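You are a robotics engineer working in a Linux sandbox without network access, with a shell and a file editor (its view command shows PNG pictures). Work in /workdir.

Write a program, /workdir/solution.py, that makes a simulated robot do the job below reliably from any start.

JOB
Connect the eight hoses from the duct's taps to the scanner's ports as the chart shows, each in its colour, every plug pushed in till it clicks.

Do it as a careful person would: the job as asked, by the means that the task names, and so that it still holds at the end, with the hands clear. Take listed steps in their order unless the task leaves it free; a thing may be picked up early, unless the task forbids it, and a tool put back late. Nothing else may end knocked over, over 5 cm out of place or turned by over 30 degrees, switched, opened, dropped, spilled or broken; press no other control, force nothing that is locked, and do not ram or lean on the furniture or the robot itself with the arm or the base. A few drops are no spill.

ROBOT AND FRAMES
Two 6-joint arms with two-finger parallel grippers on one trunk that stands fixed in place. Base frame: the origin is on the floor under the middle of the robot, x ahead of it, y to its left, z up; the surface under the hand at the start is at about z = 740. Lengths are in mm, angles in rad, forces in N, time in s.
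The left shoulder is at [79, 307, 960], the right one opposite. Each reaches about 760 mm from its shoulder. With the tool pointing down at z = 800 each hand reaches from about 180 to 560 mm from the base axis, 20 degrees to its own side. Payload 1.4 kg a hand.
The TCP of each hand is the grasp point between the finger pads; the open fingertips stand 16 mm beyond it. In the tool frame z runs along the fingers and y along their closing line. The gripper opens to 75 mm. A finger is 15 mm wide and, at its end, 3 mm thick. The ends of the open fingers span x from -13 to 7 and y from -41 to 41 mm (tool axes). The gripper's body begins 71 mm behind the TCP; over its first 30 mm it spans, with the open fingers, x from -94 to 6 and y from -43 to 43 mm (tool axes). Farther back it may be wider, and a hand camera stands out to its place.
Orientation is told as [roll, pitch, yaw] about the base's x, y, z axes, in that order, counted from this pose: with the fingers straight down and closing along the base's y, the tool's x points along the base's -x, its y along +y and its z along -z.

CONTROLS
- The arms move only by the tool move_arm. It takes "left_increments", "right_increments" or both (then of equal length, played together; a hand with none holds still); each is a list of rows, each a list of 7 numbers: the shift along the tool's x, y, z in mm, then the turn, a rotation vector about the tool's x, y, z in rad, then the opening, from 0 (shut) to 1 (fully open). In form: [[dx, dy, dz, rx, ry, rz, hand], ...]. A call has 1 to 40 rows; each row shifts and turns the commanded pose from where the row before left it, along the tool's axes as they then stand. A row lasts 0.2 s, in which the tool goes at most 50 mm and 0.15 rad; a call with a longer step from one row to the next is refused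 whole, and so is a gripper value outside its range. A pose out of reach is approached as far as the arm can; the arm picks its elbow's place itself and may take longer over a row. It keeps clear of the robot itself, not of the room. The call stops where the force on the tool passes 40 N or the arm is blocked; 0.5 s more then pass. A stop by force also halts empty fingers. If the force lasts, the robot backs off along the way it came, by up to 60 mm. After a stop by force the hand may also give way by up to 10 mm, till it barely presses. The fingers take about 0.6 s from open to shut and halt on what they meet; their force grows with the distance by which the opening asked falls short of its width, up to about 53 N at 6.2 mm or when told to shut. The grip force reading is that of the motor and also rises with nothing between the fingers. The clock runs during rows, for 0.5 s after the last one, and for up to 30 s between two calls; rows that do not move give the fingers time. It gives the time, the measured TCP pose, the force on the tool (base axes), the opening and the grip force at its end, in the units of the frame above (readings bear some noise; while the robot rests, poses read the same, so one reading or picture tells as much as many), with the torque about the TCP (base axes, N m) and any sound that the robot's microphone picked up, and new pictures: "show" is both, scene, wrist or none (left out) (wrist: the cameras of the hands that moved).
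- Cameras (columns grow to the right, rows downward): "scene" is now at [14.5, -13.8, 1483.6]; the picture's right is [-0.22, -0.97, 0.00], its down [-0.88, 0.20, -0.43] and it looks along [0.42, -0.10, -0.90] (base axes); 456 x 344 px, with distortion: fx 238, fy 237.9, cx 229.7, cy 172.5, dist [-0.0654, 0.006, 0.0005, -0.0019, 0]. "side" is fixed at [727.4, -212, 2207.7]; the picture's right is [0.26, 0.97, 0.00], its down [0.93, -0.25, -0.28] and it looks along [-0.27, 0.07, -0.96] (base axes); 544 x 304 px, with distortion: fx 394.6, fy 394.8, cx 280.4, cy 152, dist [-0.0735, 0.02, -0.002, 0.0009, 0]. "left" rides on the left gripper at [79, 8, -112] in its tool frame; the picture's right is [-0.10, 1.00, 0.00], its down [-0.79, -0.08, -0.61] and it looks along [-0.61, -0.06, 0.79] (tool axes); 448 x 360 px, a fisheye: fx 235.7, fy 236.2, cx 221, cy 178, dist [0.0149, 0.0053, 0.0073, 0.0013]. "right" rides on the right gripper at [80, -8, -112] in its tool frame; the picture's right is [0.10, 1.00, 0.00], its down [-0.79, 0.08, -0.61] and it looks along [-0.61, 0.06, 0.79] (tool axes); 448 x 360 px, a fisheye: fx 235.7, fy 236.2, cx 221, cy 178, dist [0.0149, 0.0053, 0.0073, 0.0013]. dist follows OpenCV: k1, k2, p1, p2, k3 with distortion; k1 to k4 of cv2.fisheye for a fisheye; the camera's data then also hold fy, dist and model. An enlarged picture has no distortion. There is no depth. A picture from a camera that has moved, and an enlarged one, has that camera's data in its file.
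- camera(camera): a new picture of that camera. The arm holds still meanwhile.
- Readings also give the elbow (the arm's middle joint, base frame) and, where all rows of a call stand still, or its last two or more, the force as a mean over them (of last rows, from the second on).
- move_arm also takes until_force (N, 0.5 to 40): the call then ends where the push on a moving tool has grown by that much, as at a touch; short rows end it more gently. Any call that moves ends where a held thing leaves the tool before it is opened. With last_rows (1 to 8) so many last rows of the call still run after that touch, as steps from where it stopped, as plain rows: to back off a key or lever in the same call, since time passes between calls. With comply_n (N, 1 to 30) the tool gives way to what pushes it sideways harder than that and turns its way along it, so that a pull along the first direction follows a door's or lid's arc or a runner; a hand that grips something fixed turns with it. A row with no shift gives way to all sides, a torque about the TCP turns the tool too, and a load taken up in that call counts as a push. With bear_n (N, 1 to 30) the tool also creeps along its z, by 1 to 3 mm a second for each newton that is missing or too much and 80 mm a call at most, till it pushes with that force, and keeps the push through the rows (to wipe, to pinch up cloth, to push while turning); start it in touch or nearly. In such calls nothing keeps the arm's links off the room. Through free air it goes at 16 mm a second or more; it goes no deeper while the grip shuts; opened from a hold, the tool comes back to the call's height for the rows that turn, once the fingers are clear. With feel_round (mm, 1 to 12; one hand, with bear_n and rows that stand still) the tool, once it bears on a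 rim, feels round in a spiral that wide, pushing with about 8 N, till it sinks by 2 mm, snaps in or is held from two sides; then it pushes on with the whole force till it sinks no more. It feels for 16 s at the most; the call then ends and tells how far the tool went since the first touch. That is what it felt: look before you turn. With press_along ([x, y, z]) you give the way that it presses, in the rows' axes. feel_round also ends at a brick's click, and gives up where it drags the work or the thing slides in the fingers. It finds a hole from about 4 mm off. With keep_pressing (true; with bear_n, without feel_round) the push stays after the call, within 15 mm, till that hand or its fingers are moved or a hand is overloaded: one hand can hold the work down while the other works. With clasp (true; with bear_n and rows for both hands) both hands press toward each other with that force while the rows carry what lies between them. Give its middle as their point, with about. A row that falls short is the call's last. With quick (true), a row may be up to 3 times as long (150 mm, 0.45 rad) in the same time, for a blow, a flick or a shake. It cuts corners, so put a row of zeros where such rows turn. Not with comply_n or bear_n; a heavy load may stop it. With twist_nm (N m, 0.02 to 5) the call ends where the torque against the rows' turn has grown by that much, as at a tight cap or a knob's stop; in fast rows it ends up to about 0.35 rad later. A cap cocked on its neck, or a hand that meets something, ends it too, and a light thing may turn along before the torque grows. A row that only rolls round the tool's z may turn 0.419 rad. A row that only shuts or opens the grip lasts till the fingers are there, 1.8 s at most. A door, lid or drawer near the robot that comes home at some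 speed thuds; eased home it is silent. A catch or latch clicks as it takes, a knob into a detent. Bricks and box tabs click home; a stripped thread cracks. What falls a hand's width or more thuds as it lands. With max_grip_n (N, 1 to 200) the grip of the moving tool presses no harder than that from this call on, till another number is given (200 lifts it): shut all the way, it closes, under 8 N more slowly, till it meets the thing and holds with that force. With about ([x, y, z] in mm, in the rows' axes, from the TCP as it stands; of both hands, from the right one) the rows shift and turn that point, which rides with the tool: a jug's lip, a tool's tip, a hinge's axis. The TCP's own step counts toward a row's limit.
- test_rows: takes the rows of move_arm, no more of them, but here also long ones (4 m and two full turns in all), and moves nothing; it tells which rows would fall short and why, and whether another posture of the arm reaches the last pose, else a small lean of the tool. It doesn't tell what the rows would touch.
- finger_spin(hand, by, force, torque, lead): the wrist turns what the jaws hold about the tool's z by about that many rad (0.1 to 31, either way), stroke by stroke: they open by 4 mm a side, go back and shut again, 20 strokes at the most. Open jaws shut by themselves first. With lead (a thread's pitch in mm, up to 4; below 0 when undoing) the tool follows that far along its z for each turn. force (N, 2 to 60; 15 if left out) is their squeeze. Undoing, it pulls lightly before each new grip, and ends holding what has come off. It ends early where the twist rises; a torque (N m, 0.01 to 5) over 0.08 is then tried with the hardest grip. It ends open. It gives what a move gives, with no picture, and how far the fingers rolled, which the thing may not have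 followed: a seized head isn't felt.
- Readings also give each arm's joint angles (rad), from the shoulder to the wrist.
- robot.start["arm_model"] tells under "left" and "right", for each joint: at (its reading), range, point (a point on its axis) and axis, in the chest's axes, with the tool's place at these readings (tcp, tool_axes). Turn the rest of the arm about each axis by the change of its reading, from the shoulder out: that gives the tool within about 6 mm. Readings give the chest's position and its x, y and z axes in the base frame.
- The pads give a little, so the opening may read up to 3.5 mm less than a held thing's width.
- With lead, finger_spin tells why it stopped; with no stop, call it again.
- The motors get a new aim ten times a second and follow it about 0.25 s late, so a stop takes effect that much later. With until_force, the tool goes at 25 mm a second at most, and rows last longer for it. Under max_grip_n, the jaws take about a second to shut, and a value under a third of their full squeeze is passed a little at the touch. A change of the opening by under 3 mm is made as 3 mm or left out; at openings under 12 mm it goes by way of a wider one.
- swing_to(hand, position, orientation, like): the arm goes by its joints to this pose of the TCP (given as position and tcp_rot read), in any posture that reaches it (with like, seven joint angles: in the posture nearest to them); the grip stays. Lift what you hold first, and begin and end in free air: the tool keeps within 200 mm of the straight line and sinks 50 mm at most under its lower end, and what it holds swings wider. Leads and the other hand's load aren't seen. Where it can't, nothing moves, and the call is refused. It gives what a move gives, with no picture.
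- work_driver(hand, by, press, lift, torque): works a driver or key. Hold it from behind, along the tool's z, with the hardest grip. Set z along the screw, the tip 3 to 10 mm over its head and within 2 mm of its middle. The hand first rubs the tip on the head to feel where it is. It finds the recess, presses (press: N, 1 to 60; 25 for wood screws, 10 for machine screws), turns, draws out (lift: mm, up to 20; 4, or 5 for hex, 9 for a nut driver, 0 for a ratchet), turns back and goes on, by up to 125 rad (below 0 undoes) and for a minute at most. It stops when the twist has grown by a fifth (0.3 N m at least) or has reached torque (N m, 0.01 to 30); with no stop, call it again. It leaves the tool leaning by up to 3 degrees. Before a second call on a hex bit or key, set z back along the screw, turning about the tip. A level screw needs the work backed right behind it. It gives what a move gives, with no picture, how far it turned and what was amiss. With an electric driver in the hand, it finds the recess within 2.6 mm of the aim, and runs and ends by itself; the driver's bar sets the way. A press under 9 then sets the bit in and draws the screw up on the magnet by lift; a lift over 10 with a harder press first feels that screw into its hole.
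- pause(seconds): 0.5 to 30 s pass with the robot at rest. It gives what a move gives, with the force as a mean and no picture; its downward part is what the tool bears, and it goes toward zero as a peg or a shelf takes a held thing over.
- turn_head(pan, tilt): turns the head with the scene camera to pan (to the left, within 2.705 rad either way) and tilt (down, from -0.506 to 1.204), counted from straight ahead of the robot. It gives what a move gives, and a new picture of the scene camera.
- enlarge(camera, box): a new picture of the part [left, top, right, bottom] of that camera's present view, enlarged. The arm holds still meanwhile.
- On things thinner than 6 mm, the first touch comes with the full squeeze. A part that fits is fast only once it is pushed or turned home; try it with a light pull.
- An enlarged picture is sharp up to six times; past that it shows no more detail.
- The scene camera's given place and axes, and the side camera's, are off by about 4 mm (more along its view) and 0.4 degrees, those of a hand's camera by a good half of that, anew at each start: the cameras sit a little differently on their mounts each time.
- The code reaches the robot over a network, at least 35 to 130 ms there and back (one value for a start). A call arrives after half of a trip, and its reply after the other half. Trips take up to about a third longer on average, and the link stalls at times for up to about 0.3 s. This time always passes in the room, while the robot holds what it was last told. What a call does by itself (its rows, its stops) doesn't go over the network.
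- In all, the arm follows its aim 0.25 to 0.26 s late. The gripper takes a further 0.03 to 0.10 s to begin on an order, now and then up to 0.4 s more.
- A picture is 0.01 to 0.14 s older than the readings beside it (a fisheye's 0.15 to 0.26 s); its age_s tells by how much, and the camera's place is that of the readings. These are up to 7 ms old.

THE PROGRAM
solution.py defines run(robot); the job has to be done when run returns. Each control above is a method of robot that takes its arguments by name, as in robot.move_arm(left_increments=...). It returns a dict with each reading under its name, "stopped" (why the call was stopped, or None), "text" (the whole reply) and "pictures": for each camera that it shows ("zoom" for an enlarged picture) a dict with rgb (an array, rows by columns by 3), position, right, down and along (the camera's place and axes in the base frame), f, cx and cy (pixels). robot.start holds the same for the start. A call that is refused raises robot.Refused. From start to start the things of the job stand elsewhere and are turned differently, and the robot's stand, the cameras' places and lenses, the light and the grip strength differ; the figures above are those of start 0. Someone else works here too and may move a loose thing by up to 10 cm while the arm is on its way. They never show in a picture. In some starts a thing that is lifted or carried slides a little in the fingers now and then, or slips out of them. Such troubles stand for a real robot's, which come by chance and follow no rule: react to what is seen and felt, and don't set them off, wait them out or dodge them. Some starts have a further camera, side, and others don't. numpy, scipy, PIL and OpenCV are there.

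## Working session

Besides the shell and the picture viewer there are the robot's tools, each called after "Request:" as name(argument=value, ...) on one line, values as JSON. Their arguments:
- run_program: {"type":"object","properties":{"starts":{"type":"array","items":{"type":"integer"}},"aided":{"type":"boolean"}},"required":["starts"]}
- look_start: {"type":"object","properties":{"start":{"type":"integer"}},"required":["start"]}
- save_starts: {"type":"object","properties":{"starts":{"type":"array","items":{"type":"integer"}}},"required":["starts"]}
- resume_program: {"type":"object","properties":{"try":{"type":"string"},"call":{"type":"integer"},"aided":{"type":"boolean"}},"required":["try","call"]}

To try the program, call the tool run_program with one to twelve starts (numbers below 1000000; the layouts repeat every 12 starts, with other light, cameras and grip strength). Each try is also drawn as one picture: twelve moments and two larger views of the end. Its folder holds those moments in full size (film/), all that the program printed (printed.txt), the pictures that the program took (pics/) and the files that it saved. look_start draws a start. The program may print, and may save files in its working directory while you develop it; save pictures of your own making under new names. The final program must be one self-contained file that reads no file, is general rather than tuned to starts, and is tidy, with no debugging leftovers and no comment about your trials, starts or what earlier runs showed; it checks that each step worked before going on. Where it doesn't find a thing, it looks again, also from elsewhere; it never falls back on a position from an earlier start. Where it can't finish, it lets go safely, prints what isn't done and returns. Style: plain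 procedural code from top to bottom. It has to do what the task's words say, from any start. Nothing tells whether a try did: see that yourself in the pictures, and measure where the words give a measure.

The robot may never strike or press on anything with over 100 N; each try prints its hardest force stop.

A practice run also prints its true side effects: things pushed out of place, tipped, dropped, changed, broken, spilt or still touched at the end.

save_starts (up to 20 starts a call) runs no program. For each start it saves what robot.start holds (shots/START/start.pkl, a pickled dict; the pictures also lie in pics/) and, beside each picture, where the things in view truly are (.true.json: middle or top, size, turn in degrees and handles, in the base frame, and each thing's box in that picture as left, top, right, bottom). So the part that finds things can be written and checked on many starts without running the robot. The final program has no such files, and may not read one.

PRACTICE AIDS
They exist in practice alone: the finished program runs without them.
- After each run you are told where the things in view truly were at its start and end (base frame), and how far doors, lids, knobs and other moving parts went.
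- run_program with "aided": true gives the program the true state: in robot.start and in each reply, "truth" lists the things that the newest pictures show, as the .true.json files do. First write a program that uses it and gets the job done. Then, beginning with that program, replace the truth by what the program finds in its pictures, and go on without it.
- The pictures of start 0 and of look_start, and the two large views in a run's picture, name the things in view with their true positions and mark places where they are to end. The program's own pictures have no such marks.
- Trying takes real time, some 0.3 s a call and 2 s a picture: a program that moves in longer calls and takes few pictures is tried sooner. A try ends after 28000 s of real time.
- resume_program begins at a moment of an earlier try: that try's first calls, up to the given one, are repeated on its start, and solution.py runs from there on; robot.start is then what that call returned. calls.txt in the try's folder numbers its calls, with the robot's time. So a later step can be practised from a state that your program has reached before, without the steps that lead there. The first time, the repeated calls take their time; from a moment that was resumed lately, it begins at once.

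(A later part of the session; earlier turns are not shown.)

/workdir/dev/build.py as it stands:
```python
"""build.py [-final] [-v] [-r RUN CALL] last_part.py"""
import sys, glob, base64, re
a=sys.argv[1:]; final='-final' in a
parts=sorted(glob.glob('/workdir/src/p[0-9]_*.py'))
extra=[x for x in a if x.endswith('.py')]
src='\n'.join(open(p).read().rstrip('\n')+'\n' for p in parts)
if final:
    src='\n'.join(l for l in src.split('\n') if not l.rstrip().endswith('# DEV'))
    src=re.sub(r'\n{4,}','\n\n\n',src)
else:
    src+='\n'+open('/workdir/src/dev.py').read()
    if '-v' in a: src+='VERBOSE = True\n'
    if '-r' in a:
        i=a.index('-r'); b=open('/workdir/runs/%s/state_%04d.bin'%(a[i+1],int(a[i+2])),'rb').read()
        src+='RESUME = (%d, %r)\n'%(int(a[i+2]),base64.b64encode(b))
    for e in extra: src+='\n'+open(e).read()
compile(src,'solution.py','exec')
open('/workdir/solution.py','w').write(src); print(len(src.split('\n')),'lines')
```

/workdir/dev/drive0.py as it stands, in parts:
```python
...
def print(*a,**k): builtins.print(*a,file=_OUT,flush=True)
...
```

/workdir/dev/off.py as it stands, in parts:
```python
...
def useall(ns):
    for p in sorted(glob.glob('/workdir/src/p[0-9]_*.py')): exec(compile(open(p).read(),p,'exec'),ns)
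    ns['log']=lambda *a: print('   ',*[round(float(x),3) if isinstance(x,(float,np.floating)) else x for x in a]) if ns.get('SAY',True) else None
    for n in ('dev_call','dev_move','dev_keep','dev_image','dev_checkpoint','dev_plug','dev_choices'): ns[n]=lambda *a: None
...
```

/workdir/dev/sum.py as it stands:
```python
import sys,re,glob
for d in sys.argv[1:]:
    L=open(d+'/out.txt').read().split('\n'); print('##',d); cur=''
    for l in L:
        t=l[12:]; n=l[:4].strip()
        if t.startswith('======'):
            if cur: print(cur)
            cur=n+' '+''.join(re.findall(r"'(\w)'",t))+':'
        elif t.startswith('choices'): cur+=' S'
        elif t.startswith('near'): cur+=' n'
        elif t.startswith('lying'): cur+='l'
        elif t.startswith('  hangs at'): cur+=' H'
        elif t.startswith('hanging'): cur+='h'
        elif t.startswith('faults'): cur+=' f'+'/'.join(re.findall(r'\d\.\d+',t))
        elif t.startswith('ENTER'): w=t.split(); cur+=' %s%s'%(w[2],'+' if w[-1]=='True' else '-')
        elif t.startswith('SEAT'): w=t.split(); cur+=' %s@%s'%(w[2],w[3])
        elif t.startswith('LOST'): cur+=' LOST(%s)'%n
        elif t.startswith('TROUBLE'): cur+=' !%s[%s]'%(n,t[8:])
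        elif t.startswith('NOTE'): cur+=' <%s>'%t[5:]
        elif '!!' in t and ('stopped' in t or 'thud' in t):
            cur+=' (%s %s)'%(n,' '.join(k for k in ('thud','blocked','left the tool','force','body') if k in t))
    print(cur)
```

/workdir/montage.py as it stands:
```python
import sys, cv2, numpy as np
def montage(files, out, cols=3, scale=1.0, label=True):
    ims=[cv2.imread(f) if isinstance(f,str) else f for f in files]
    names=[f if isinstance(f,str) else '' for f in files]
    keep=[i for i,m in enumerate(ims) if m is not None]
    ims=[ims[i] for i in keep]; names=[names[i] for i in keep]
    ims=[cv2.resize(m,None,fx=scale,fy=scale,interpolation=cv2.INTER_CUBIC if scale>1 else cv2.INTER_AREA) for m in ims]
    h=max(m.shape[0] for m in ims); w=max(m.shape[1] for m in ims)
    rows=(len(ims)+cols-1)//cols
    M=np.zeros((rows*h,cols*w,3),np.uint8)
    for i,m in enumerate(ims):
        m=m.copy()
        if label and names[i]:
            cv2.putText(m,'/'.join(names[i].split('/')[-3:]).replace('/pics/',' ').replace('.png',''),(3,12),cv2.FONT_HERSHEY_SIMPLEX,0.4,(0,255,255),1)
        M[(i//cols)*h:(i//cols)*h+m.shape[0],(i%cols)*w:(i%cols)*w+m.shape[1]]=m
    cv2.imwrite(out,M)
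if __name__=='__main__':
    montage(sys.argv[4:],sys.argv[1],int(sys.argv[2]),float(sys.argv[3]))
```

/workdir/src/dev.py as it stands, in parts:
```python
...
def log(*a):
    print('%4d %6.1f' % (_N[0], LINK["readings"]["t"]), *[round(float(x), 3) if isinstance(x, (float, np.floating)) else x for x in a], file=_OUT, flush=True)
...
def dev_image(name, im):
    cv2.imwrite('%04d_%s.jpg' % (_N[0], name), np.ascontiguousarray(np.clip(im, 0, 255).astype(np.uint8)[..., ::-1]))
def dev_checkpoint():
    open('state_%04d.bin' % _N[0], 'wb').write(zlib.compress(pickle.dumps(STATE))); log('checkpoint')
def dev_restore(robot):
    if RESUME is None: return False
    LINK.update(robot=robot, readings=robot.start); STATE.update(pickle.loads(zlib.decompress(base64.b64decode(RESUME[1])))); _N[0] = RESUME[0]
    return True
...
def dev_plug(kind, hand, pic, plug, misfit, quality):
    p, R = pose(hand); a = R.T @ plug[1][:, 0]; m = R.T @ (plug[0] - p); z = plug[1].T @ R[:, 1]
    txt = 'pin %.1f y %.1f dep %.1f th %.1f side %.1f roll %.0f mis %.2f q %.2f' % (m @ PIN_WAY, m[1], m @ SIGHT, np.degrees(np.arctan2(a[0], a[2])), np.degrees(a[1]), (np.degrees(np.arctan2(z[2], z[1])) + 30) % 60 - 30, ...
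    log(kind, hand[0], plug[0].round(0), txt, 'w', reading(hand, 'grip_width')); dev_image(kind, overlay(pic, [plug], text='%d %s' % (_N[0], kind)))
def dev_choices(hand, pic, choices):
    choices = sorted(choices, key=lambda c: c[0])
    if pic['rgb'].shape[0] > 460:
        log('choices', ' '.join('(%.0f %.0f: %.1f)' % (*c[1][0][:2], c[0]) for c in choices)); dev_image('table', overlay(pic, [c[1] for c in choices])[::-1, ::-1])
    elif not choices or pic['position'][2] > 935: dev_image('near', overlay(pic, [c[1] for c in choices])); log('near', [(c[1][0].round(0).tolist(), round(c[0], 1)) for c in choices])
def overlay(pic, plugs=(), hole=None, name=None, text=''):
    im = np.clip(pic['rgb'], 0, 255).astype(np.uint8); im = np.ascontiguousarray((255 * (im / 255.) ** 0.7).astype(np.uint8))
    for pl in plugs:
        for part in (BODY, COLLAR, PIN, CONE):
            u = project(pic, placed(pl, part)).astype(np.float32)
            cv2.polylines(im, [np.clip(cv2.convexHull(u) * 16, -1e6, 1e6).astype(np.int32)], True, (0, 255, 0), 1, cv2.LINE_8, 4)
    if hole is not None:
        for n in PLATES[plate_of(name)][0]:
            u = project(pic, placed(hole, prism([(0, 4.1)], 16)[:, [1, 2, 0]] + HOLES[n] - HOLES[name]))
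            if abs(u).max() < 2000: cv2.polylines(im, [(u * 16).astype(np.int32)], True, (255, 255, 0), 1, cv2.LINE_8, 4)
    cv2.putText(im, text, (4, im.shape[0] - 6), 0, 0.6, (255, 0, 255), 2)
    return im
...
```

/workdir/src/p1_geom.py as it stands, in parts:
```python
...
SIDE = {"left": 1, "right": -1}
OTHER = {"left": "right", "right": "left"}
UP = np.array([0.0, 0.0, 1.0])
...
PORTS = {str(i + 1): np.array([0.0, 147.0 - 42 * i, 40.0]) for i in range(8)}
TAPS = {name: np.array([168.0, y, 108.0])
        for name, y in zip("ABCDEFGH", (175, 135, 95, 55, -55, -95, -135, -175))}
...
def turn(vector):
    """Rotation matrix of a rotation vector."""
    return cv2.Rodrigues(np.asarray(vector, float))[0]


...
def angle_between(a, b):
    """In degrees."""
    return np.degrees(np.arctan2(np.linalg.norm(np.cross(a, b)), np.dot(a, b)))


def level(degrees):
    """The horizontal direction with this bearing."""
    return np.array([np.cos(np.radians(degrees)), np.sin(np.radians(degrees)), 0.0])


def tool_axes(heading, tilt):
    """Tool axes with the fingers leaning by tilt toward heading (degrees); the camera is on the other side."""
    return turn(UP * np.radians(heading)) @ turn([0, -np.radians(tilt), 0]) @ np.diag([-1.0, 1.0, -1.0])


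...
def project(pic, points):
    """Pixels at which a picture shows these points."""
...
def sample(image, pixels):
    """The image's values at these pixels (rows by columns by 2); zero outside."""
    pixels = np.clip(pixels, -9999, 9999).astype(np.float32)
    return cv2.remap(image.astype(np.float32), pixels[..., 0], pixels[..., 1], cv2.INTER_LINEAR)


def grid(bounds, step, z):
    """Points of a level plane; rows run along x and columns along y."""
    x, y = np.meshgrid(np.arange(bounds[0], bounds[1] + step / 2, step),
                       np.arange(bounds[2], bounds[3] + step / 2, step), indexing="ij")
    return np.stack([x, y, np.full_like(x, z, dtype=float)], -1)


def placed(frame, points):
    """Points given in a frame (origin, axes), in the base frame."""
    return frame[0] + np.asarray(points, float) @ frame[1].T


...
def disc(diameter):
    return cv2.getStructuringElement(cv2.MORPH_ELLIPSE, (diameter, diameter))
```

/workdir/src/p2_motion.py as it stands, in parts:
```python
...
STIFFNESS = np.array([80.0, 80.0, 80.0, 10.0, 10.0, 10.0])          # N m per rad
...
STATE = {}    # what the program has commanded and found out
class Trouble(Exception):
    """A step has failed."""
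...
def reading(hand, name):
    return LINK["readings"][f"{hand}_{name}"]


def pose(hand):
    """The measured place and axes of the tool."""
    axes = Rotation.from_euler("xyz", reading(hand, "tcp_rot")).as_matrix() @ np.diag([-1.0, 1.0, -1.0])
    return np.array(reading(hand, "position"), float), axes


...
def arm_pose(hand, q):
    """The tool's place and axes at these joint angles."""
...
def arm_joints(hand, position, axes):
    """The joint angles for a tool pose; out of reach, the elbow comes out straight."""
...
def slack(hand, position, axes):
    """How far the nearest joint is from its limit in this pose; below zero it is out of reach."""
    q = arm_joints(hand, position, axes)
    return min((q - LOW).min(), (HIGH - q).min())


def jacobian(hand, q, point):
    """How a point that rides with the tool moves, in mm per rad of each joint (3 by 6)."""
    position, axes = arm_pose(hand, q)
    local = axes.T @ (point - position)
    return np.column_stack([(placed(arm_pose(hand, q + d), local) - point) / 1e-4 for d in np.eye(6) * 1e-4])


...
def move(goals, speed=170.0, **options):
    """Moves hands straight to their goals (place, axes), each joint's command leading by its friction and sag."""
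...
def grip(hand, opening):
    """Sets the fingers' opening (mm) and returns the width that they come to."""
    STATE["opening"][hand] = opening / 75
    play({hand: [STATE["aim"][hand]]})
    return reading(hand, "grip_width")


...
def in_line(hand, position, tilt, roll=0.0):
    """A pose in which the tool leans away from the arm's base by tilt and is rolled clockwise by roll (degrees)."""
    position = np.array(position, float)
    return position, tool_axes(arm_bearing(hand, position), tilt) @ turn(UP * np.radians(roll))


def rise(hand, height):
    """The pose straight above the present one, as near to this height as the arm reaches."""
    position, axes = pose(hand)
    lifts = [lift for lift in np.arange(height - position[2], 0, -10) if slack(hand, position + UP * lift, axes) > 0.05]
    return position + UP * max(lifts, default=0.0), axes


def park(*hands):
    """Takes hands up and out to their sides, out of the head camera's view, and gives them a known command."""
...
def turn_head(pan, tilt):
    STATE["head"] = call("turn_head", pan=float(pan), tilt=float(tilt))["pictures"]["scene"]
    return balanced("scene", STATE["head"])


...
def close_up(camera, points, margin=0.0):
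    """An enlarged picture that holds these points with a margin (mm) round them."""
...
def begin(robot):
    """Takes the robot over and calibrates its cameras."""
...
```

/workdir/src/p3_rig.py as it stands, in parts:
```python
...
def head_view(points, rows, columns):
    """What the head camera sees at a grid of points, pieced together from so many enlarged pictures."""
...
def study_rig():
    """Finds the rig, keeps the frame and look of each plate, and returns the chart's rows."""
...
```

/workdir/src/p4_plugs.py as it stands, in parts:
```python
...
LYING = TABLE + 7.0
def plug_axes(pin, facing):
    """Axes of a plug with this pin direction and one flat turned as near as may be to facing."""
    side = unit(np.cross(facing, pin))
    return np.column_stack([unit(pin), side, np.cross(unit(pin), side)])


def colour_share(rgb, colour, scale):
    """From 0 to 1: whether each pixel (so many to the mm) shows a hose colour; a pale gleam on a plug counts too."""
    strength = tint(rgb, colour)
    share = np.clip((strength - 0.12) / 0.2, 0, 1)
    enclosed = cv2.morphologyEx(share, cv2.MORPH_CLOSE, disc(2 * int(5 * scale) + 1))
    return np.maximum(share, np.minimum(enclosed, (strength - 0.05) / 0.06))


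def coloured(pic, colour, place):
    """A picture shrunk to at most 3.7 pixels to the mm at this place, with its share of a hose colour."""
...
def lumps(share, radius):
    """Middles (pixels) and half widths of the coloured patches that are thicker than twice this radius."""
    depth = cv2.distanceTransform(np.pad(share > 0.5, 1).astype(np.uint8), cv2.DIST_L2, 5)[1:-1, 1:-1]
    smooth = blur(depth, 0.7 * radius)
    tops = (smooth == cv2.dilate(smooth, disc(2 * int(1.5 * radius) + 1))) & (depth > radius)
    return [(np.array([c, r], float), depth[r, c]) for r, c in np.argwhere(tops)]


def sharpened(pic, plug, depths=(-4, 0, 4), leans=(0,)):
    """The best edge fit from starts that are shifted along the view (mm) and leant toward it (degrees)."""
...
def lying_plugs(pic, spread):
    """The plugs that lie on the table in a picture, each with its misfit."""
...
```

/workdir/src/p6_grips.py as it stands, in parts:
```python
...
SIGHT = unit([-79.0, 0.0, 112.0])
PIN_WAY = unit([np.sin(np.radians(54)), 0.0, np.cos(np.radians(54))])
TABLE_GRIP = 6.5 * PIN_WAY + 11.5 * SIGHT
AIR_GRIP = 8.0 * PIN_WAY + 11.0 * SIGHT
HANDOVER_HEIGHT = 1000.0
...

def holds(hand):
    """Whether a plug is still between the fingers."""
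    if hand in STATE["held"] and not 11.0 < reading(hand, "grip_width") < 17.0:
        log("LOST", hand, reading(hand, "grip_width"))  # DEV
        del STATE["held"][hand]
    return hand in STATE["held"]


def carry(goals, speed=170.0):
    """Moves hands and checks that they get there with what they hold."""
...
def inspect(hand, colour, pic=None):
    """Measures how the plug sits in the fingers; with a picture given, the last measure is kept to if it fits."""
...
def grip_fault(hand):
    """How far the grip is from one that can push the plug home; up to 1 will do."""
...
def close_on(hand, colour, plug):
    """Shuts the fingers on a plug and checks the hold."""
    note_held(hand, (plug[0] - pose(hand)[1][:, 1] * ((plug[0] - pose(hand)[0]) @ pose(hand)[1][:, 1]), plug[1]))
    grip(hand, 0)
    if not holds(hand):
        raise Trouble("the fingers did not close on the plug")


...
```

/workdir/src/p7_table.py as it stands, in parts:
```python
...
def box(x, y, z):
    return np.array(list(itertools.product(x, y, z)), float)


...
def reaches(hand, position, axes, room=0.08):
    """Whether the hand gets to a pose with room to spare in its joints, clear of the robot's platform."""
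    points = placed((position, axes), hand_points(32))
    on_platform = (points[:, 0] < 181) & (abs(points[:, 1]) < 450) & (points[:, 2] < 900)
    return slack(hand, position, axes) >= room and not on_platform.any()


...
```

View /workdir/tmp/m.png

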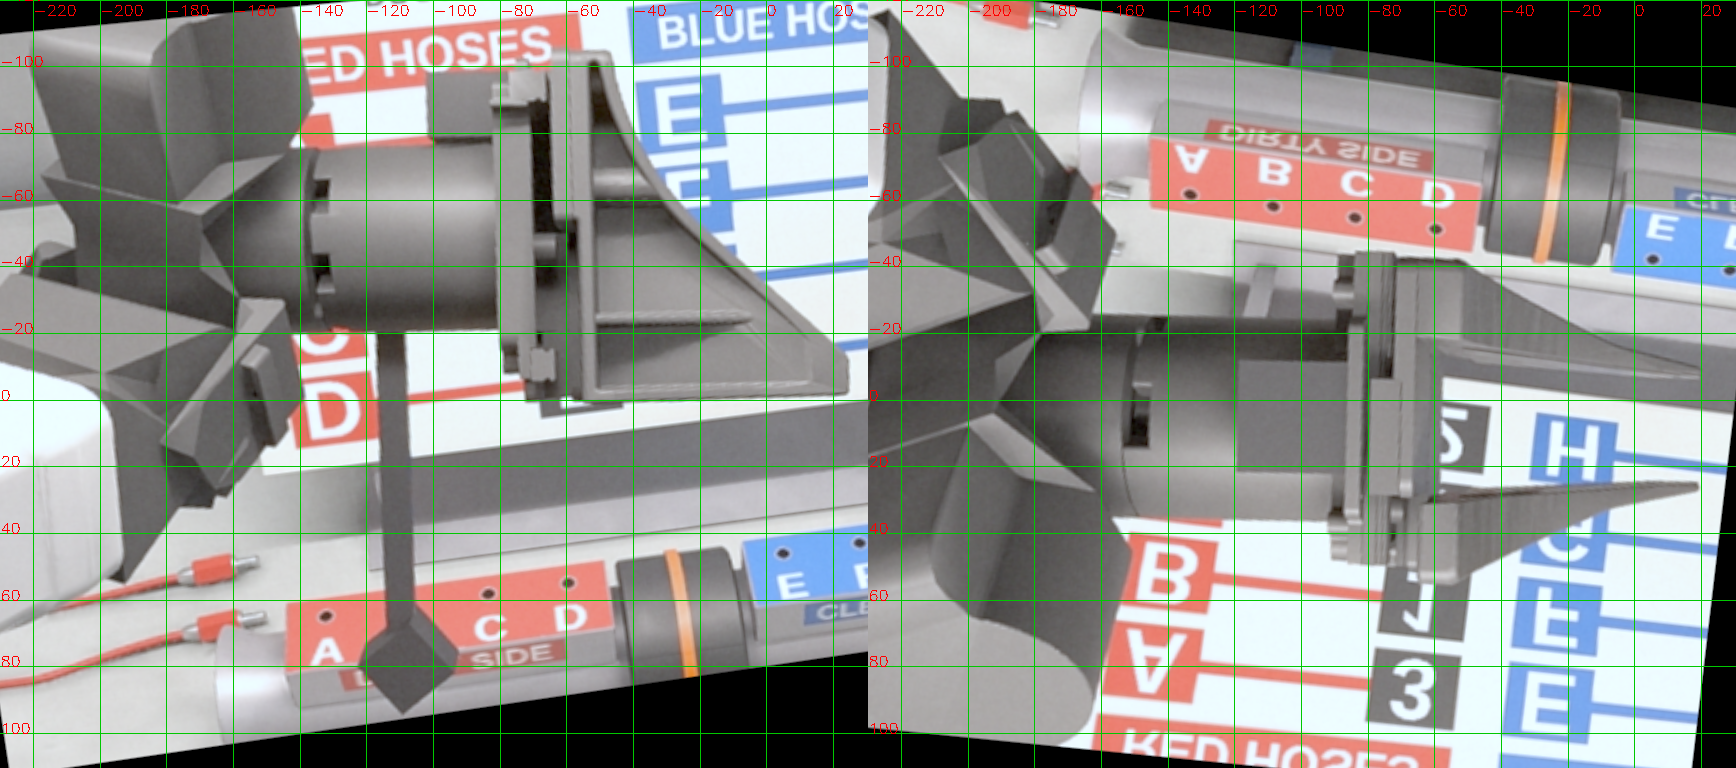

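```bash
cd /workdir; cat > dev/o15.py <<'E'
exec(open('/workdir/dev/off.py').read()); useall(globals())
def hand_points(opening):
    fingers = [box(x, (-opening / 2 - thick, opening / 2 + thick), (z,))
               for x, thick, z in (((-8, 5), 3, 16), ((-30, 6), 10, -8), ((-52, 6), 17, -31), ((-92, 6), 26, -55))]
    return np.vstack([*fingers, box((-94, -45, 6), (-43, 0, 43), (-71, -101, -160)), box((65, 93), (-22, 22), (-126, -98))])
hand='right'
for x in (275,340,385):
 for y in (-200,-50,100):
  print('x',x,'y',y)
  for th in (54,60,35,28,20):
    s=''
    for heading in (10,25,42,52,58,64,72):
        pin=np.array([np.sin(np.radians(th)),0,np.cos(np.radians(th))])
        axes=plug_axes(-UP,level(heading))@plug_axes(pin,SIGHT).T
        mid=np.array([x,y,800.]); g=AIR_GRIP if th>50 else np.array([-2,0,12.])
        p=mid-axes@g; q=arm_joints(hand,p,axes); J=jacobian(hand,q,mid-25*UP)
        best=0
        if reaches(hand,p,axes):
          best=1
          for F in range(6,52,2):
            fw=level(heading)
            if any(reaches(hand,*arm_pose(hand,q+J.T@(F*((0.37*pin[0]+0.6*e)*fw+0.7*e*level(0)-UP))/1000/STIFFNESS),0.02) for e in (0,.06,.12,.18)): best=F
            else: break
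        s+=' %2d'%best
    print('   th',th,s)
E
python3 dev/o15.py
```

```text
x 275 y -200
   th 54   0  0  0  0  0  0 18
   th 60   0  0  0  0  0  0 12
   th 35   0  0  0  0  0 16 50
   th 28   0  0  0  0  0 50 50
   th 20   0  0  0  0 50 50 50
x 275 y -50
   th 54   0  0  0  0  0  0 10
   th 60   0  0  0  0  0  0  6
   th 35   0  0  0  0  0 12 50
   th 28   0  0  0  0  0 44 50
   th 20   0  0  0  0 50 50 50
x 275 y 100
   th 54   0  0  0  0  0  0 12
   th 60   0  0  0  0  0  0  6
   th 35   0  0  0  0  0 14 48
   th 28   0  0  0  0  0 44 50
   th 20   0  0  0  0 50 50 50
x 340 y -200
   th 54   0  0 12 26 38 50 50
   th 60   0  0  0 22 32 48 50
   th 35   1 14 50 50 50 50 50
   th 28  50 50 50 50 50 50 50
   th 20  50 50 50 50 50 50 50
x 340 y -50
   th 54   0  0 12 24 32 40 50
   th 60   0  0 10 20 26 34 46
   th 35   1 16 48 50 50 50 50
   th 28  50 50 50 50 50 50 50
   th 20  50 50 50 50 50 50 50
x 340 y 100
   th 54   0  0 18 28 36 42 50
   th 60   0  0 14 24 30 36 44
   th 35  44 38 50 50 50 50 50
   th 28  50 50 50 50 50 50 50
   th 20  50 50 50 50 50 50 50
x 385 y -200
   th 54  20 24 38 50 50 50 50
   th 60  16 20 32 44 50 50 50
   th 35  50 50 50 50 50 50 50
   th 28  50 50 50 50 50 50 50
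   th 20  50 50 50 50 50 50 50
x 385 y -50
   th 54  24 26 36 46 50 50 50
   th 60  22 22 30 38 44 50 50
   th 35  50 50 50 50 50 50 50
   th 28  50 50 50 50 50 50 50
   th 20  50 50 50 50 50 50 50
x 385 y 100
   th 54  38 36 42 50 50 50 50
   th 60  32 30 36 42 46 50 50
   th 35  50 50 50 50 50 50 50
   th 28  50 50 50 50 50 50 50
   th 20  50 50 50 50 50 50 50
```

```bash
cd /workdir; cat dev/e22.py; cut -c1-220 runs/032_start8/out.txt | tail -40; python3 - <<'E'
import numpy as np
print(np.load('/workdir/dev/rig.npy').round(1))
E
```

```text
import re
def probe(h,*poses):
    p0,R0=arm_pose(h,STATE['aim'][h]); rows=[]
    for p,R in poses:
        p=np.array(p,float); rows.append([*map(float,R0.T@(p-p0)),*map(float,turn_vector(R0.T@R)),0.2]); p0,R0=p,R
    t=LINK['robot'].test_rows(**{h+'_increments':rows})['text']
    m=re.search(r"row (\d+): ([^;]*); short by ([\d.]+)",t)
    return 'ok' if not m else (int(m.group(1)),m.group(2)[-12:],float(m.group(3)))
def limit(h,a,b,R):
    a=np.array(a,float); b=np.array(b,float); lo,hi=0,1; why=None
    for _ in range(7):
        s=(lo+hi)/2; r=probe(h,([400,a[1],900],R),(a,R),(a+s*(b-a),R))
        if r=='ok': lo=s
        else: hi=s; why=r
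    return np.round(a+lo*(b-a)),why
def run(robot):
    begin(robot); park('left','right'); h='right'
    move({h:in_line(h,(400,-200,950),20)})
    for t in (0,20):
      for z in (700,680,670,660,650,640,620,600): log('tilt',t,'z',z,limit(h,[350,-50,z],[94,-50,z],tool_axes(0,t)))
    for hd in (45,60,75,90):
      for z in (640,600): log('hd',hd,'z',z,limit(h,[350,-50,z],[94,-50,z],tool_axes(hd,0)))
    for z in (790,780,770,760): log('tilt 50 z',z,limit(h,[400,-50,z],[144,-50,z],tool_axes(0,50)))
    for y in (-200,-300): log('y',y,limit(h,[350,y,620],[94,y,620],tool_axes(45,0)))
    for tip in ((283,-66,772),(291,-136,772),(343,-171,772),(387,-171,772)):
      for heading in (42,55,64,75):
        out=[]
        for force in (30,40):
          for share in (0.15,0.3,0.45):
            STATE['held']={h:(TABLE_GRIP+SIGHT,plug_axes(PIN_WAY,SIGHT))}
            p,R=upright(h,heading,np.array(tip,float)); q=arm_joints(h,p,R)
            lead=jacobian(h,q,np.array(tip,float)).T@(force*(share*level(heading)-UP))/1000/STIFFNESS
            r=probe(h,([400,tip[1],900],R),([400,tip[1],p[2]],R),*[arm_pose(h,q+s*lead) for s in np.linspace(0,1,9)])
            out.append(r if r=='ok' else '%d%s%.0f'%(r[0]-3,r[1][-4:],r[2]))
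        log(tip,heading,out)
   8   10.8 tilt 0 z 620 (array([174., -50., 620.]), (3, "robot's body", 4.0))
   8   10.8 tilt 0 z 600 (array([172., -50., 600.]), (3, "robot's body", 6.0))
   8   10.8 tilt 20 z 700 (array([292., -50., 700.]), (3, "robot's body", 4.0))
   8   10.8 tilt 20 z 680 (array([224., -50., 680.]), (3, "robot's body", 5.0))
   8   10.8 tilt 20 z 670 (array([212., -50., 670.]), (3, "robot's body", 4.0))
   8   10.8 tilt 20 z 660 (array([212., -50., 660.]), (3, "robot's body", 4.0))
   8   10.8 tilt 20 z 650 (array([224., -50., 650.]), (3, "robot's body", 4.0))
   8   10.8 tilt 20 z 640 (array([228., -50., 640.]), (3, "robot's body", 4.0))
   8   10.8 tilt 20 z 620 (array([232., -50., 620.]), (3, "robot's body", 4.0))
   8   10.8 tilt 20 z 600 (array([234., -50., 600.]), (3, "robot's body", 4.0))
   8   10.8 hd 45 z 640 (array([176., -50., 640.]), (3, "robot's body", 5.0))
   8   10.8 hd 45 z 600 (array([178., -50., 600.]), (3, "robot's body", 4.0))
   8   10.8 hd 60 z 640 (array([184., -50., 640.]), (3, "robot's body", 4.0))
   8   10.8 hd 60 z 600 (array([186., -50., 600.]), (3, "robot's body", 4.0))
   8   10.8 hd 75 z 640 (array([194., -50., 640.]), (3, "robot's body", 5.0))
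   8   10.8 hd 75 z 600 (array([198., -50., 600.]), (3, "robot's body", 4.0))
   8   10.8 hd 90 z 640 (array([206., -50., 640.]), (3, "robot's body", 5.0))
   8   10.8 hd 90 z 600 (array([210., -50., 600.]), (3, "robot's body", 3.0))
   8   10.8 tilt 50 z 790 (array([322., -50., 790.]), (3, "robot's body", 4.0))
   8   10.8 tilt 50 z 780 (array([322., -50., 780.]), (3, "robot's body", 4.0))
   8   10.8 tilt 50 z 770 (array([320., -50., 770.]), (3, "robot's body", 4.0))
   8   10.8 tilt 50 z 760 (array([300., -50., 760.]), (3, "robot's body", 4.0))
   8   10.8 y -200 (array([ 178., -200.,  620.]), (3, "robot's body", 4.0))
   8   10.8 y -300 (array([ 176., -300.,  620.]), (3, "robot's body", 4.0))
   8   10.8 (283, -66, 772) 42 ['0body12', '0body12', '0body12', '0body12', '0body12', '0body12']
   8   10.8 (283, -66, 772) 55 ['2body9', '3body17', '3body3', '2body23', '2body11', '3body15']
   8   10.8 (283, -66, 772) 64 ['4body12', '5body11', '7body15', '3body14', '4body16', '5body11']
   8   10.8 (283, -66, 772) 75 ['5body10', '6body9', '7body5', '4body17', '5body18', '6body14']
   8   10.8 (291, -136, 772) 42 ['0body4', '0body4', '0body4', '0body4', '0body4', '0body4']
   8   10.8 (291, -136, 772) 55 ['3body19', '3body7', '4body5', '2body14', '3body22', '3body5']
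   8   10.8 (291, -136, 772) 64 ['5body17', '6body13', '7body4', '4body22', '4body4', '6body14']
   8   10.8 (291, -136, 772) 75 ['6body4', '7body5', 'ok', '5body12', '6body15', '7body13']
   8   10.8 (343, -171, 772) 42 ['4body12', '5body10', '7body9', '3body12', '4body16', '5body7']
   8   10.8 (343, -171, 772) 55 ['6body3', '8body10', 'ok', '5body16', '6body10', '8body10']
   8   10.8 (343, -171, 772) 64 ['ok', 'ok', 'ok', '7body14', '8body5', 'ok']
   8   10.8 (343, -171, 772) 75 ['ok', 'ok', 'ok', 'ok', 'ok', 'ok']
   8   10.8 (387, -171, 772) 42 ['7body18', 'ok', 'ok', '5body10', '6body4', 'ok']
   8   10.8 (387, -171, 772) 55 ['ok', 'ok', 'ok', '7body10', 'ok', 'ok']
   8   10.8 (387, -171, 772) 64 ['ok', 'ok', 'ok', 'ok', 'ok', 'ok']
   8   10.8 (387, -171, 772) 75 ['ok', 'ok', 'ok', 'ok', 'ok', 'ok']
[[ 373.  -142.9]
 [ 392.3 -159.5]
 [ 291.2 -115.3]
 [ 387.2  -97.5]
 [ 383.8  -50.2]
 [ 342.8 -150.5]
 [ 381.    57.4]
 [ 337.3  -99.9]
 [ 283.   -45. ]
 [ 383.3    2.5]
 [ 381.6 -102.7]
 [ 439.1    2.1]]
```

```bash
cd /workdir; cp -r src dev/src_v1; cat > src/p7_table.py <<'E'

# ---------------------------------------------------------------- hoses on the table

def box(x, y, z):
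    return np.array(list(itertools.product(x, y, z)), float)


def arches():
    """Boxes, in the rig's frame, round the hoses that are already connected."""
    return [box((-12, 180), (min(TAPS[tap][1], PORTS[port][1]) - 12, max(TAPS[tap][1], PORTS[port][1]) + 12), (40, 195))
            for tap, port, _ in STATE["done"]]


SCANNER, DUCT = box((-48, 20), (-180, 180), (0, 42)), box((120, 200), (-238, 238), (0, 110))
CHART = box((265, 420), (-222, 222), (0, 350))
CAMERA = box((67, 95), (-20, 20), (-128, -100))
FINGERTIP = np.array([-1.0, 0.0, 16.0])


def gripper(opening):
    """Points on the wedge-shaped fingers and on the gripper's body, in the tool's frame."""
    fingers = [box((back, 5), (-opening / 2 - thick, opening / 2 + thick), (z,))
               for back, thick, z in ((-8, 3, 16), (-30, 10, -8), (-52, 17, -31), (-92, 26, -55))]
    return np.vstack([*fingers, box((-94, -45, 6), (-43, 0, 43), (-80,)), box((-74, -14), (-30, 30), (-120, -170))])


def reaches(hand, position, axes, room=0.08):
    """Whether the hand gets to a pose with room to spare in its joints, clear of the robot's platform."""
    points = placed((position, axes), np.vstack([gripper(20), STATE["mount"][hand][1]]))
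    points[-1, 0] -= 27
    on_platform = (points[:, 0] < 165) & (abs(points[:, 1]) < 450) & (points[:, 2] < 915)
    return slack(hand, position, axes) >= room and not on_platform.any()


def is_free(hand, position, axes, margin=6):
    """Whether the open hand reaches a pose and the one above it, and is clear there of the rig."""
    origin, rig_axes = STATE["frame"]["scanner"]
    local = (placed((position, axes), np.vstack([gripper(32), CAMERA])) - origin) @ rig_axes
    local = np.vstack([local, local + 35 * UP, local + 70 * UP])
    return reaches(hand, position, axes, margin / 75) and reaches(hand, position + 70 * UP, axes, 0.02) and not any(
        ((local > solid.min(0) - margin) & (local < solid.max(0) + margin)).all(axis=1).any()
        for solid in (SCANNER, DUCT, CHART, *arches()))


def beside_rig(hand, distance):
    """The y that lies so far to a hand's side of the rig's middle."""
    return STATE["frame"]["scanner"][0][1] + SIDE[hand] * distance


def top_view(rgb, eye, bounds, colour):
    """A picture of these bounds of the table, one pixel to the mm, with its share of a hose colour outside the rig."""
    view = {"rgb": rgb, "share": colour_share(rgb, colour, 1), "position": eye, "right": (0, 1, 0), "down": (1, 0, 0),
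            "along": (0, 0, -1), "f": eye[2] - LYING, "cx": eye[1] - bounds[2], "cy": eye[0] - bounds[0]}
    for solid in (box((132, 184), (-199, 199), (70, 110)), CHART, *arches()) if eye[2] > 1300 else ():
        outline = cv2.convexHull(project(view, placed(STATE["frame"]["scanner"], solid)).astype(np.int32))
        cv2.fillConvexPoly(view["share"], outline, 0)
    return view


def on_table(view, pixel):
    return view["position"] + (pixel[1] - view["cy"], pixel[0] - view["cx"], -view["f"])


def survey(hand, colour):
    """The head camera's view of the table on a hand's side of the rig."""
    bounds = (150, 790, *np.sort(np.round([beside_rig(hand, 110), beside_rig(hand, 630)])))
    eye = turn_head(np.arctan2(np.mean(bounds[2:]), 400), 0.95)["position"]
    return top_view(head_view(grid(bounds, 1, LYING), 2, 2), eye, bounds, colour)


def failures_near(point):
    return sum(np.linalg.norm(point[:2] - place[:2]) < 30 for place in STATE["failed at"])


def grasp_pose(plug, skew, lean):
    """The tool pose that takes a lying plug, leaning (degrees) toward its pin."""
    axes = tool_axes(np.degrees(np.arctan2(-plug[1][1, 0], -plug[1][0, 0])) + skew, -lean)
    return plug[0] - axes @ TABLE_GRIP, axes


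def best_plug(hand, view):
    """The lying plug that is easiest to take, as (cost, plug, skew of the hand); None if none can be taken."""
    thick = cv2.morphologyEx(view["share"], cv2.MORPH_OPEN, disc(9))
    lanes = np.vstack([grid((-24, 12, 12, 24), 1, -4), grid((-24, 12, -24, -12), 1, -4)])
    choices = []
    for (plug, misfit), skew in itertools.product(lying_plugs(view, [3, 3, 0.01, 0.01, 0.01, 15]), (0, -6, 6, -12, 12)):
        if is_free(hand, *grasp_pose(plug, skew, 35)):
            beside = sample(view["share"], project(view, placed(plug, lanes))).mean()
            behind = placed((plug[0], turn(UP * np.radians(skew)) @ plug[1]), grid((-130, -30, -45, 45), 1, 0))
            under_hand = sample(thick, project(view, behind)).sum() / 330
            cost = 25 * beside + 3 * under_hand + 8 * misfit + (skew / 12)**2 + 2.5 * failures_near(plug[0])
            choices.append((cost, plug, skew))
    dev_choices(hand, view, choices)  # DEV
    return min(choices, key=lambda choice: choice[0], default=None)


def come_over(hand, tool, height):
    """Brings the open hand to this height over a pose on the table, from above."""
    lifts = [lift for lift in (60, 30, 0) if not lift or slack(hand, tool[0] + UP * (height + lift), tool[1]) > 0.03]
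    carry({hand: (tool[0] + UP * (height + lifts[0]), tool[1])})
    carry({hand: (tool[0] + UP * height, tool[1])}, 120)


def pick_plug(hand, colour, plug, skew):
    """Takes a lying plug, looking at it again on the way down; where the hand's heel rests on something, it leans less."""
    STATE["opening"][hand] = 32 / 75
    come_over(hand, grasp_pose(plug, skew, 35), 70)
    for height, lean in ((20, 35), (0, 35), (0, 34), (0, 32), (0, 30), (None, None)):
        far = pose(hand)[0][2] > plug[0][2] + 55
        pic = close_up(hand, plug[0], 60 if far else 34)
        found = [seen for seen, _ in lying_plugs(coloured(pic, colour, plug[0]), [4, 4, 5, 4, 4, 15])
                 if np.linalg.norm((seen[0] - plug[0])[:2]) < (32 if far else 16)
                 and angle_between(seen[1][:, 0], plug[1][:, 0]) < 30]
        if not found:
            raise Trouble("the plug is not where it was seen")
        plug = min(found, key=lambda seen: np.linalg.norm((seen[0] - plug[0])[:2]))
        quality = 0  # DEV
        if not far:
            plug, quality = sharpened(pic, plug)
        dev_plug("lying", hand, pic, plug, 0, quality)  # DEV
        off = pose(hand)[1].T @ (plug[0] - pose(hand)[0]) - TABLE_GRIP
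        if abs(off @ PIN_WAY) < 2.3 and abs(off[1]) < 5 and off @ SIGHT < (2.0 if height == 0 else 4.0):
            return close_on(hand, colour, plug)
        if height is None or not is_free(hand, *grasp_pose(plug, skew, lean), margin=0):
            raise Trouble("the fingers do not get down to the plug")
        position, axes = grasp_pose(plug, skew, lean)
        carry({hand: (position + UP * height, axes)}, 100)


def hold_up(hand, colour):
    """Lifts a hose by its plug clear of the table, beside the rig, with the hose swinging round in front of the hand."""
    carry({hand: rise(hand, pose(hand)[0][2] + 110)}, 100)
    inspect(hand, colour)
    x, y, _ = pose(hand)[0]
    y = SIDE[hand] * max(SIDE[hand] * y, SIDE[hand] * beside_rig(hand, 330))
    carry({hand: in_line(hand, (np.clip(x, 340, 440), y, 1060), 30)})
    carry({hand: in_line(hand, (430, y, HANDOVER_HEIGHT + 240), 60, 90 * SIDE[hand])})


def hose_pieces(view):
    """Short straight pieces of hose in a view of the table: how crowded each is, its middle and its bearing."""
    scores = []
    for bearing in range(0, 180, 15):
        along, across, _ = abs(np.moveaxis(grid((-28, 28, -28, 28), 1, 0) @ turn(UP * np.radians(bearing)), -1, 0))
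        line, lanes = (along < 9) & (across < 1.8), (along < 12) & (across > 7) & (across < 22)
        scores.append(cv2.filter2D(view["share"], -1, line / line.sum() - 3 * lanes / lanes.sum()))
    score, bearings = np.max(scores, axis=0), 15 * np.argmax(scores, axis=0)
    pieces = []
    for row, column in sorted(np.argwhere(score > 0.4), key=lambda cell: -score[tuple(cell)]):
        middle = on_table(view, (column, row))
        if all(np.linalg.norm(middle - piece[1]) > 9 for piece in pieces):
            pieces.append((1 - score[row, column], middle, bearings[row, column]))
    return pieces


def best_pinch(hand, view):
    """The best place to take a hose itself, as (cost, middle, tool axes); None if there is none.

    Taken a little short of its middle, a hose trails its plugs one behind the other.
    """
    plugs = [on_table(view, pixel) for pixel, _ in lumps(view["share"], 5.0)]
    choices = []
    for crowding, middle, bearing in hose_pieces(view):
        from_plug = min([np.linalg.norm(middle - plug) for plug in plugs] + [190])
        cost = 3 * crowding + abs(from_plug - 115) / 40 + 2 * failures_near(middle)
        for way, skew, tilt in itertools.product((0, 180), (0, -15, 15, -30, 30), (10, -10, 25, 38, 48)):
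            choices.append((cost + (skew / 25)**2 + abs(tilt - 10) / 30, middle, bearing + way + skew, tilt))
    for cost, middle, heading, tilt in sorted(choices, key=lambda choice: choice[0]):
        axes = tool_axes(heading, tilt)
        if is_free(hand, middle - 18 * UP - axes @ FINGERTIP, axes):
            dev_pinch(view, middle, heading, tilt, cost)  # DEV
            return cost, middle, axes
    return None


def pinch_hose(hand, colour, middle, axes):
    """Takes a hose itself, with the fingertips resting lightly on the table, and draws it out from the rig."""
    STATE["opening"][hand] = 30 / 75
    come_over(hand, (middle - axes @ FINGERTIP, axes), 45)
    bounds = np.round(np.repeat(middle[:2], 2)) + (-50, 50, -50, 50)
    pic = close_up(hand, middle, 55)
    view = top_view(sample(pic["rgb"], project(pic, grid(bounds, 1, LYING))), pic["position"], bounds, colour)
    pieces = [piece[1] for piece in hose_pieces(view) if abs(level(piece[2]) @ axes[:, 1]) < 0.75]
    dev_image("pinch", overlay(view)[::-1, ::-1]); log("pinch", middle, [(p - middle).round()[:2].tolist() for p in pieces])  # DEV
    if not pieces or min(np.linalg.norm(piece - middle) for piece in pieces) > 25:
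        raise Trouble("the hose is not where it was seen")
    middle = min(pieces, key=lambda piece: np.linalg.norm(piece - middle))
    for height in (8, -22):
        carry({hand: (middle + height * UP - axes @ FINGERTIP, axes)}, 60)
    grip(hand, 0)
    log("pinched", reading(hand, "grip_width"), reading(hand, "grasp_force"), placed(pose(hand), FINGERTIP) - middle)  # DEV
    carry({hand: rise(hand, pose(hand)[0][2] + 45)}, 100)
    if not grips(hand):
        raise Trouble("the fingers did not close on the hose")
    y = SIDE[hand] * max(SIDE[hand] * middle[1], SIDE[hand] * beside_rig(hand, 420))
    carry({hand: in_line(hand, (np.clip(middle[0], 340, 460), y, 860), 25)})


def lay_down(hand, x=380):
    """Lays the hose that hangs from a hand beside the rig, drawing it outward so that its plugs come to point inward."""
    STATE["held"].pop(hand, None)
    for distance, z in ((320, 1110), (340, 990), (570, 775)):
        move({hand: in_line(hand, (x, beside_rig(hand, distance), z), 25)}, 140)
    grip(hand, 45)
    move({hand: rise(hand, 900)})


def free_lane(hand, view):
    """The x at which a hose is best laid down beside the rig."""
    def cost(x):
        lane = grid((x - 55, x + 55, *sorted((beside_rig(hand, 280), beside_rig(hand, 580)))), 1, LYING)
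        return sample(view["share"], project(view, lane)).sum() + 3 * abs(x - 380)
    return min(range(320, 461, 20), key=cost)


def pick_up(near, colour):
    """Picks a hose of this colour up by a plug or, if no plug lies well, lays a hose anew."""
    park(*SIDE)
    for hand in (near, OTHER[near]):
        view = survey(hand, colour)
        plug = best_plug(hand, view)
        pinch = best_pinch(hand, view) if plug is None or plug[0] > 4 else None
        if pinch is not None and (plug is None or pinch[0] + 3 < plug[0]):
            STATE["failed at"].append(pinch[1])
            pinch_hose(hand, colour, *pinch[1:])
            lay_down(hand, free_lane(hand, view))
            STATE["failed at"].clear()
            return
        if plug is not None:
            STATE["failed at"].append(plug[1][0])
            pick_plug(hand, colour, *plug[1:])
            hold_up(hand, colour)
            STATE["failed at"].clear()
            return
    raise Trouble(f"no {colour} hose can be taken")
E
python3 - <<'E'
import re
s=open('/workdir/src/p6_grips.py').read()
s=s.replace('''def holds(hand):
''','''def grips(hand):
    """Whether the shut fingers have anything between them, if only the hose."""
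    return STATE["opening"][hand] == 0 and reading(hand, "grip_width") > 0.8


def holds(hand):
''')
open('/workdir/src/p6_grips.py','w').write(s)
s=open('/workdir/src/dev.py').read()
a=s.index('def dev_choices'); b=s.index('def overlay')
s=s[:a]+'''def dev_choices(hand, pic, choices):
    best = {}
    for c in sorted(choices, key=lambda c: c[0]): best.setdefault(id(c[1]), c)
    log('choices', ' '.join('(%.0f %.0f b%.0f s%d: %.1f)' % (*c[1][0][:2], np.degrees(np.arctan2(c[1][1][1, 0], c[1][1][0, 0])) % 360, c[2], c[0]) for c in best.values())); dev_image('table', overlay(pic, [c[1] for c in best.values()])[::-1, ::-1])
def dev_pinch(view, middle, heading, tilt, cost):
    im = overlay(view); u = project(view, [middle + 16 * level(heading + 90), middle - 16 * level(heading + 90), middle, middle + 25 * level(heading)]).astype(int)
    cv2.line(im, tuple(u[0]), tuple(u[1]), (0, 160, 0), 2); cv2.line(im, tuple(u[2]), tuple(u[3]), (0, 0, 0), 1)
    log('hose at', middle.round(), heading, tilt, cost); dev_image('table', im[::-1, ::-1])
'''+s[b:]
open('/workdir/src/dev.py','w').write(s)
E
cat > dev/e25.py <<'E'
def run(robot):
    if not dev_restore(robot):
        begin(robot); park(*SIDE)
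        STATE["chart"] = sorted(study_rig(), key=lambda row: (row[2] != "red", abs(TAPS[row[0]][1])))
    for near, colour in (("left", "red"), ("right", "blue")):
        got = 0
        log("======", ('X', 'Y', colour)); dev_checkpoint()
        for attempt in range(12):
            try:
                pick_up(near, colour)
            except Trouble as t:
                log("TROUBLE", t)
                if 'no ' + colour in str(t): break
                for hand in SIDE:
                    if grips(hand) and pose(hand)[0][2] > 800: lay_down(hand)
                    elif STATE['opening'][hand] == 0: STATE['held'].pop(hand, None); grip(hand, 32)
                continue
            for hand in SIDE:
                if holds(hand):
                    log('NOTE', 'got %.2f' % grip_fault(hand))
                    move({hand: in_line(hand, (-20, 720 * SIDE[hand], 1100), 30)}); STATE['held'].pop(hand); grip(hand, 60)
                    got += 1
            if got == 4: break
        print(colour, got)
E
sed -i "s/elif t.startswith('near'): cur+=' n'/elif t.startswith('pinched'): cur+=' P(%s)'%t.split()[1]/" dev/sum.py
python3 dev/build.py dev/e25.py
```

```text
1576 lines
```

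Request:
run_program(starts=[9,4], aided=true)

```text
start 9: the program ran to its end; ended at 759 s after 461 calls; force stops 0; side effects: red test hose a on the floor; red test hose b on the floor; red test hose a on the floor; red test hose b on the floor; red test hose a on the floor; red test hose b on the floor; picture: runs/035_start9/film.png
truly, at the start (base frame, mm): red test hose middle [294.0, 406.0, 744.0]; red hose plug middle [300.0, 303.0, 747.0], turned -165.0 degrees; red hose plug middle [341.0, 314.0, 747.0], turned -165.0 degrees; red test hose middle [413.0, 427.0, 744.0]; red hose plug middle [401.0, 325.0, 747.0], turned -175.0 degrees; red hose plug middle [443.0, 329.0, 747.0], turned -175.0 degrees; red test hose middle [533.0, 333.0, 748.0]; red hose plug middle [467.0, 262.0, 748.0], turned -48.0 degrees; red hose plug middle [495.0, 241.0, 747.0], turned -18.0 degrees; red test hose middle [579.0, 315.0, 744.0]; red hose plug middle [622.0, 224.0, 747.0], turned -142.0 degrees; red hose plug middle [656.0, 244.0, 747.0], turned -143.0 degrees; blue test hose middle [373.0, -323.0, 744.0]; blue hose plug middle [308.0, -244.0, 747.0], turned 29.0 degrees; blue hose plug middle [344.0, -224.0, 747.0], turned 28.0 degrees; blue test hose middle [409.0, -424.0, 746.0]
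truly, at the end (base frame, mm): red test hose middle [15.0, 878.0, 8.0]; red hose plug middle [1.0, 779.0, 10.0], turned -30.0 degrees; red hose plug middle [-50.0, 794.0, 7.0], turned -25.0 degrees; red test hose middle [27.0, 895.0, 5.0]; red hose plug middle [-15.0, 815.0, 10.0], turned -58.0 degrees; red hose plug middle [-53.0, 821.0, 8.0], turned -37.0 degrees; red test hose middle [25.0, 863.0, 17.0]; red hose plug middle [-24.0, 752.0, 9.0], turned 172.0 degrees; red hose plug middle [120.0, 793.0, 8.0], turned -150.0 degrees; red test hose middle [14.0, 894.0, 18.0]; red hose plug middle [-29.0, 780.0, 9.0], turned 175.0 degrees; red hose plug middle [114.0, 831.0, 7.0], turned -145.0 degrees; blue test hose middle [-37.0, -912.0, 4.0]; blue hose plug middle [16.0, -825.0, 10.0], turned 166.0 degrees; blue hose plug middle [-2.0, -824.0, 9.0], turned 143.0 degrees; blue test hose middle [-53.0, -931.0, 9.0]
red 4
blue 2

start 4: the program ran to its end; ended at 584 s after 376 calls; force stops 0; side effects: red test hose a on the floor; red test hose b on the floor; red test hose a on the floor; red test hose b on the floor; red test hose a on the floor; red test hose b on the floor; picture: runs/035_start4/film.png
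truly, at the start (base frame, mm): red test hose middle [457.0, 271.0, 745.0]; red hose plug middle [406.0, 182.0, 747.0], turned 162.0 degrees; red hose plug middle [446.0, 168.0, 747.0], turned 163.0 degrees; red test hose middle [298.0, 310.0, 744.0]; red hose plug middle [279.0, 209.0, 747.0], turned -179.0 degrees; red hose plug middle [321.0, 210.0, 747.0], turned -179.0 degrees; red test hose middle [499.0, 329.0, 744.0]; red hose plug middle [488.0, 227.0, 747.0], turned -174.0 degrees; red hose plug middle [532.0, 232.0, 747.0], turned -173.0 degrees; red test hose middle [646.0, 301.0, 744.0]; red hose plug middle [637.0, 199.0, 747.0], turned -173.0 degrees; red hose plug middle [679.0, 204.0, 747.0], turned -173.0 degrees; blue test hose middle [276.0, -393.0, 744.0]; blue hose plug middle [312.0, -297.0, 747.0], turned -32.0 degrees; blue hose plug middle [348.0, -319.0, 747.0], turned -32.0 degrees; blue test hose middle [389.0, -457.0, 744.0]
truly, at the end (base frame, mm): red test hose middle [22.0, 900.0, 17.0]; red hose plug middle [92.0, 833.0, 8.0], turned -124.0 degrees; red hose plug middle [8.0, 803.0, 9.0], turned 158.0 degrees; red test hose middle [19.0, 854.0, 5.0]; red hose plug middle [-64.0, 796.0, 7.0], turned 134.0 degrees; red hose plug middle [-50.0, 787.0, 9.0], turned 135.0 degrees; red test hose middle [17.0, 870.0, 26.0]; red hose plug middle [21.0, 771.0, 8.0], turned 0.0 degrees; red hose plug middle [-18.0, 778.0, 9.0], turned 4.0 degrees; red test hose middle [-15.0, 877.0, 19.0]; red hose plug middle [-38.0, 777.0, 12.0], turned -56.0 degrees; red hose plug middle [-88.0, 805.0, 7.0], turned -35.0 degrees; blue test hose middle [6.0, -932.0, 7.0]; blue hose plug middle [91.0, -890.0, 8.0], turned -75.0 degrees; blue hose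 plug middle [55.0, -847.0, 8.0], turned -25.0 degrees; blue test hose middle [-52.0, -935.0, 6.0]
red 4
blue 3
```

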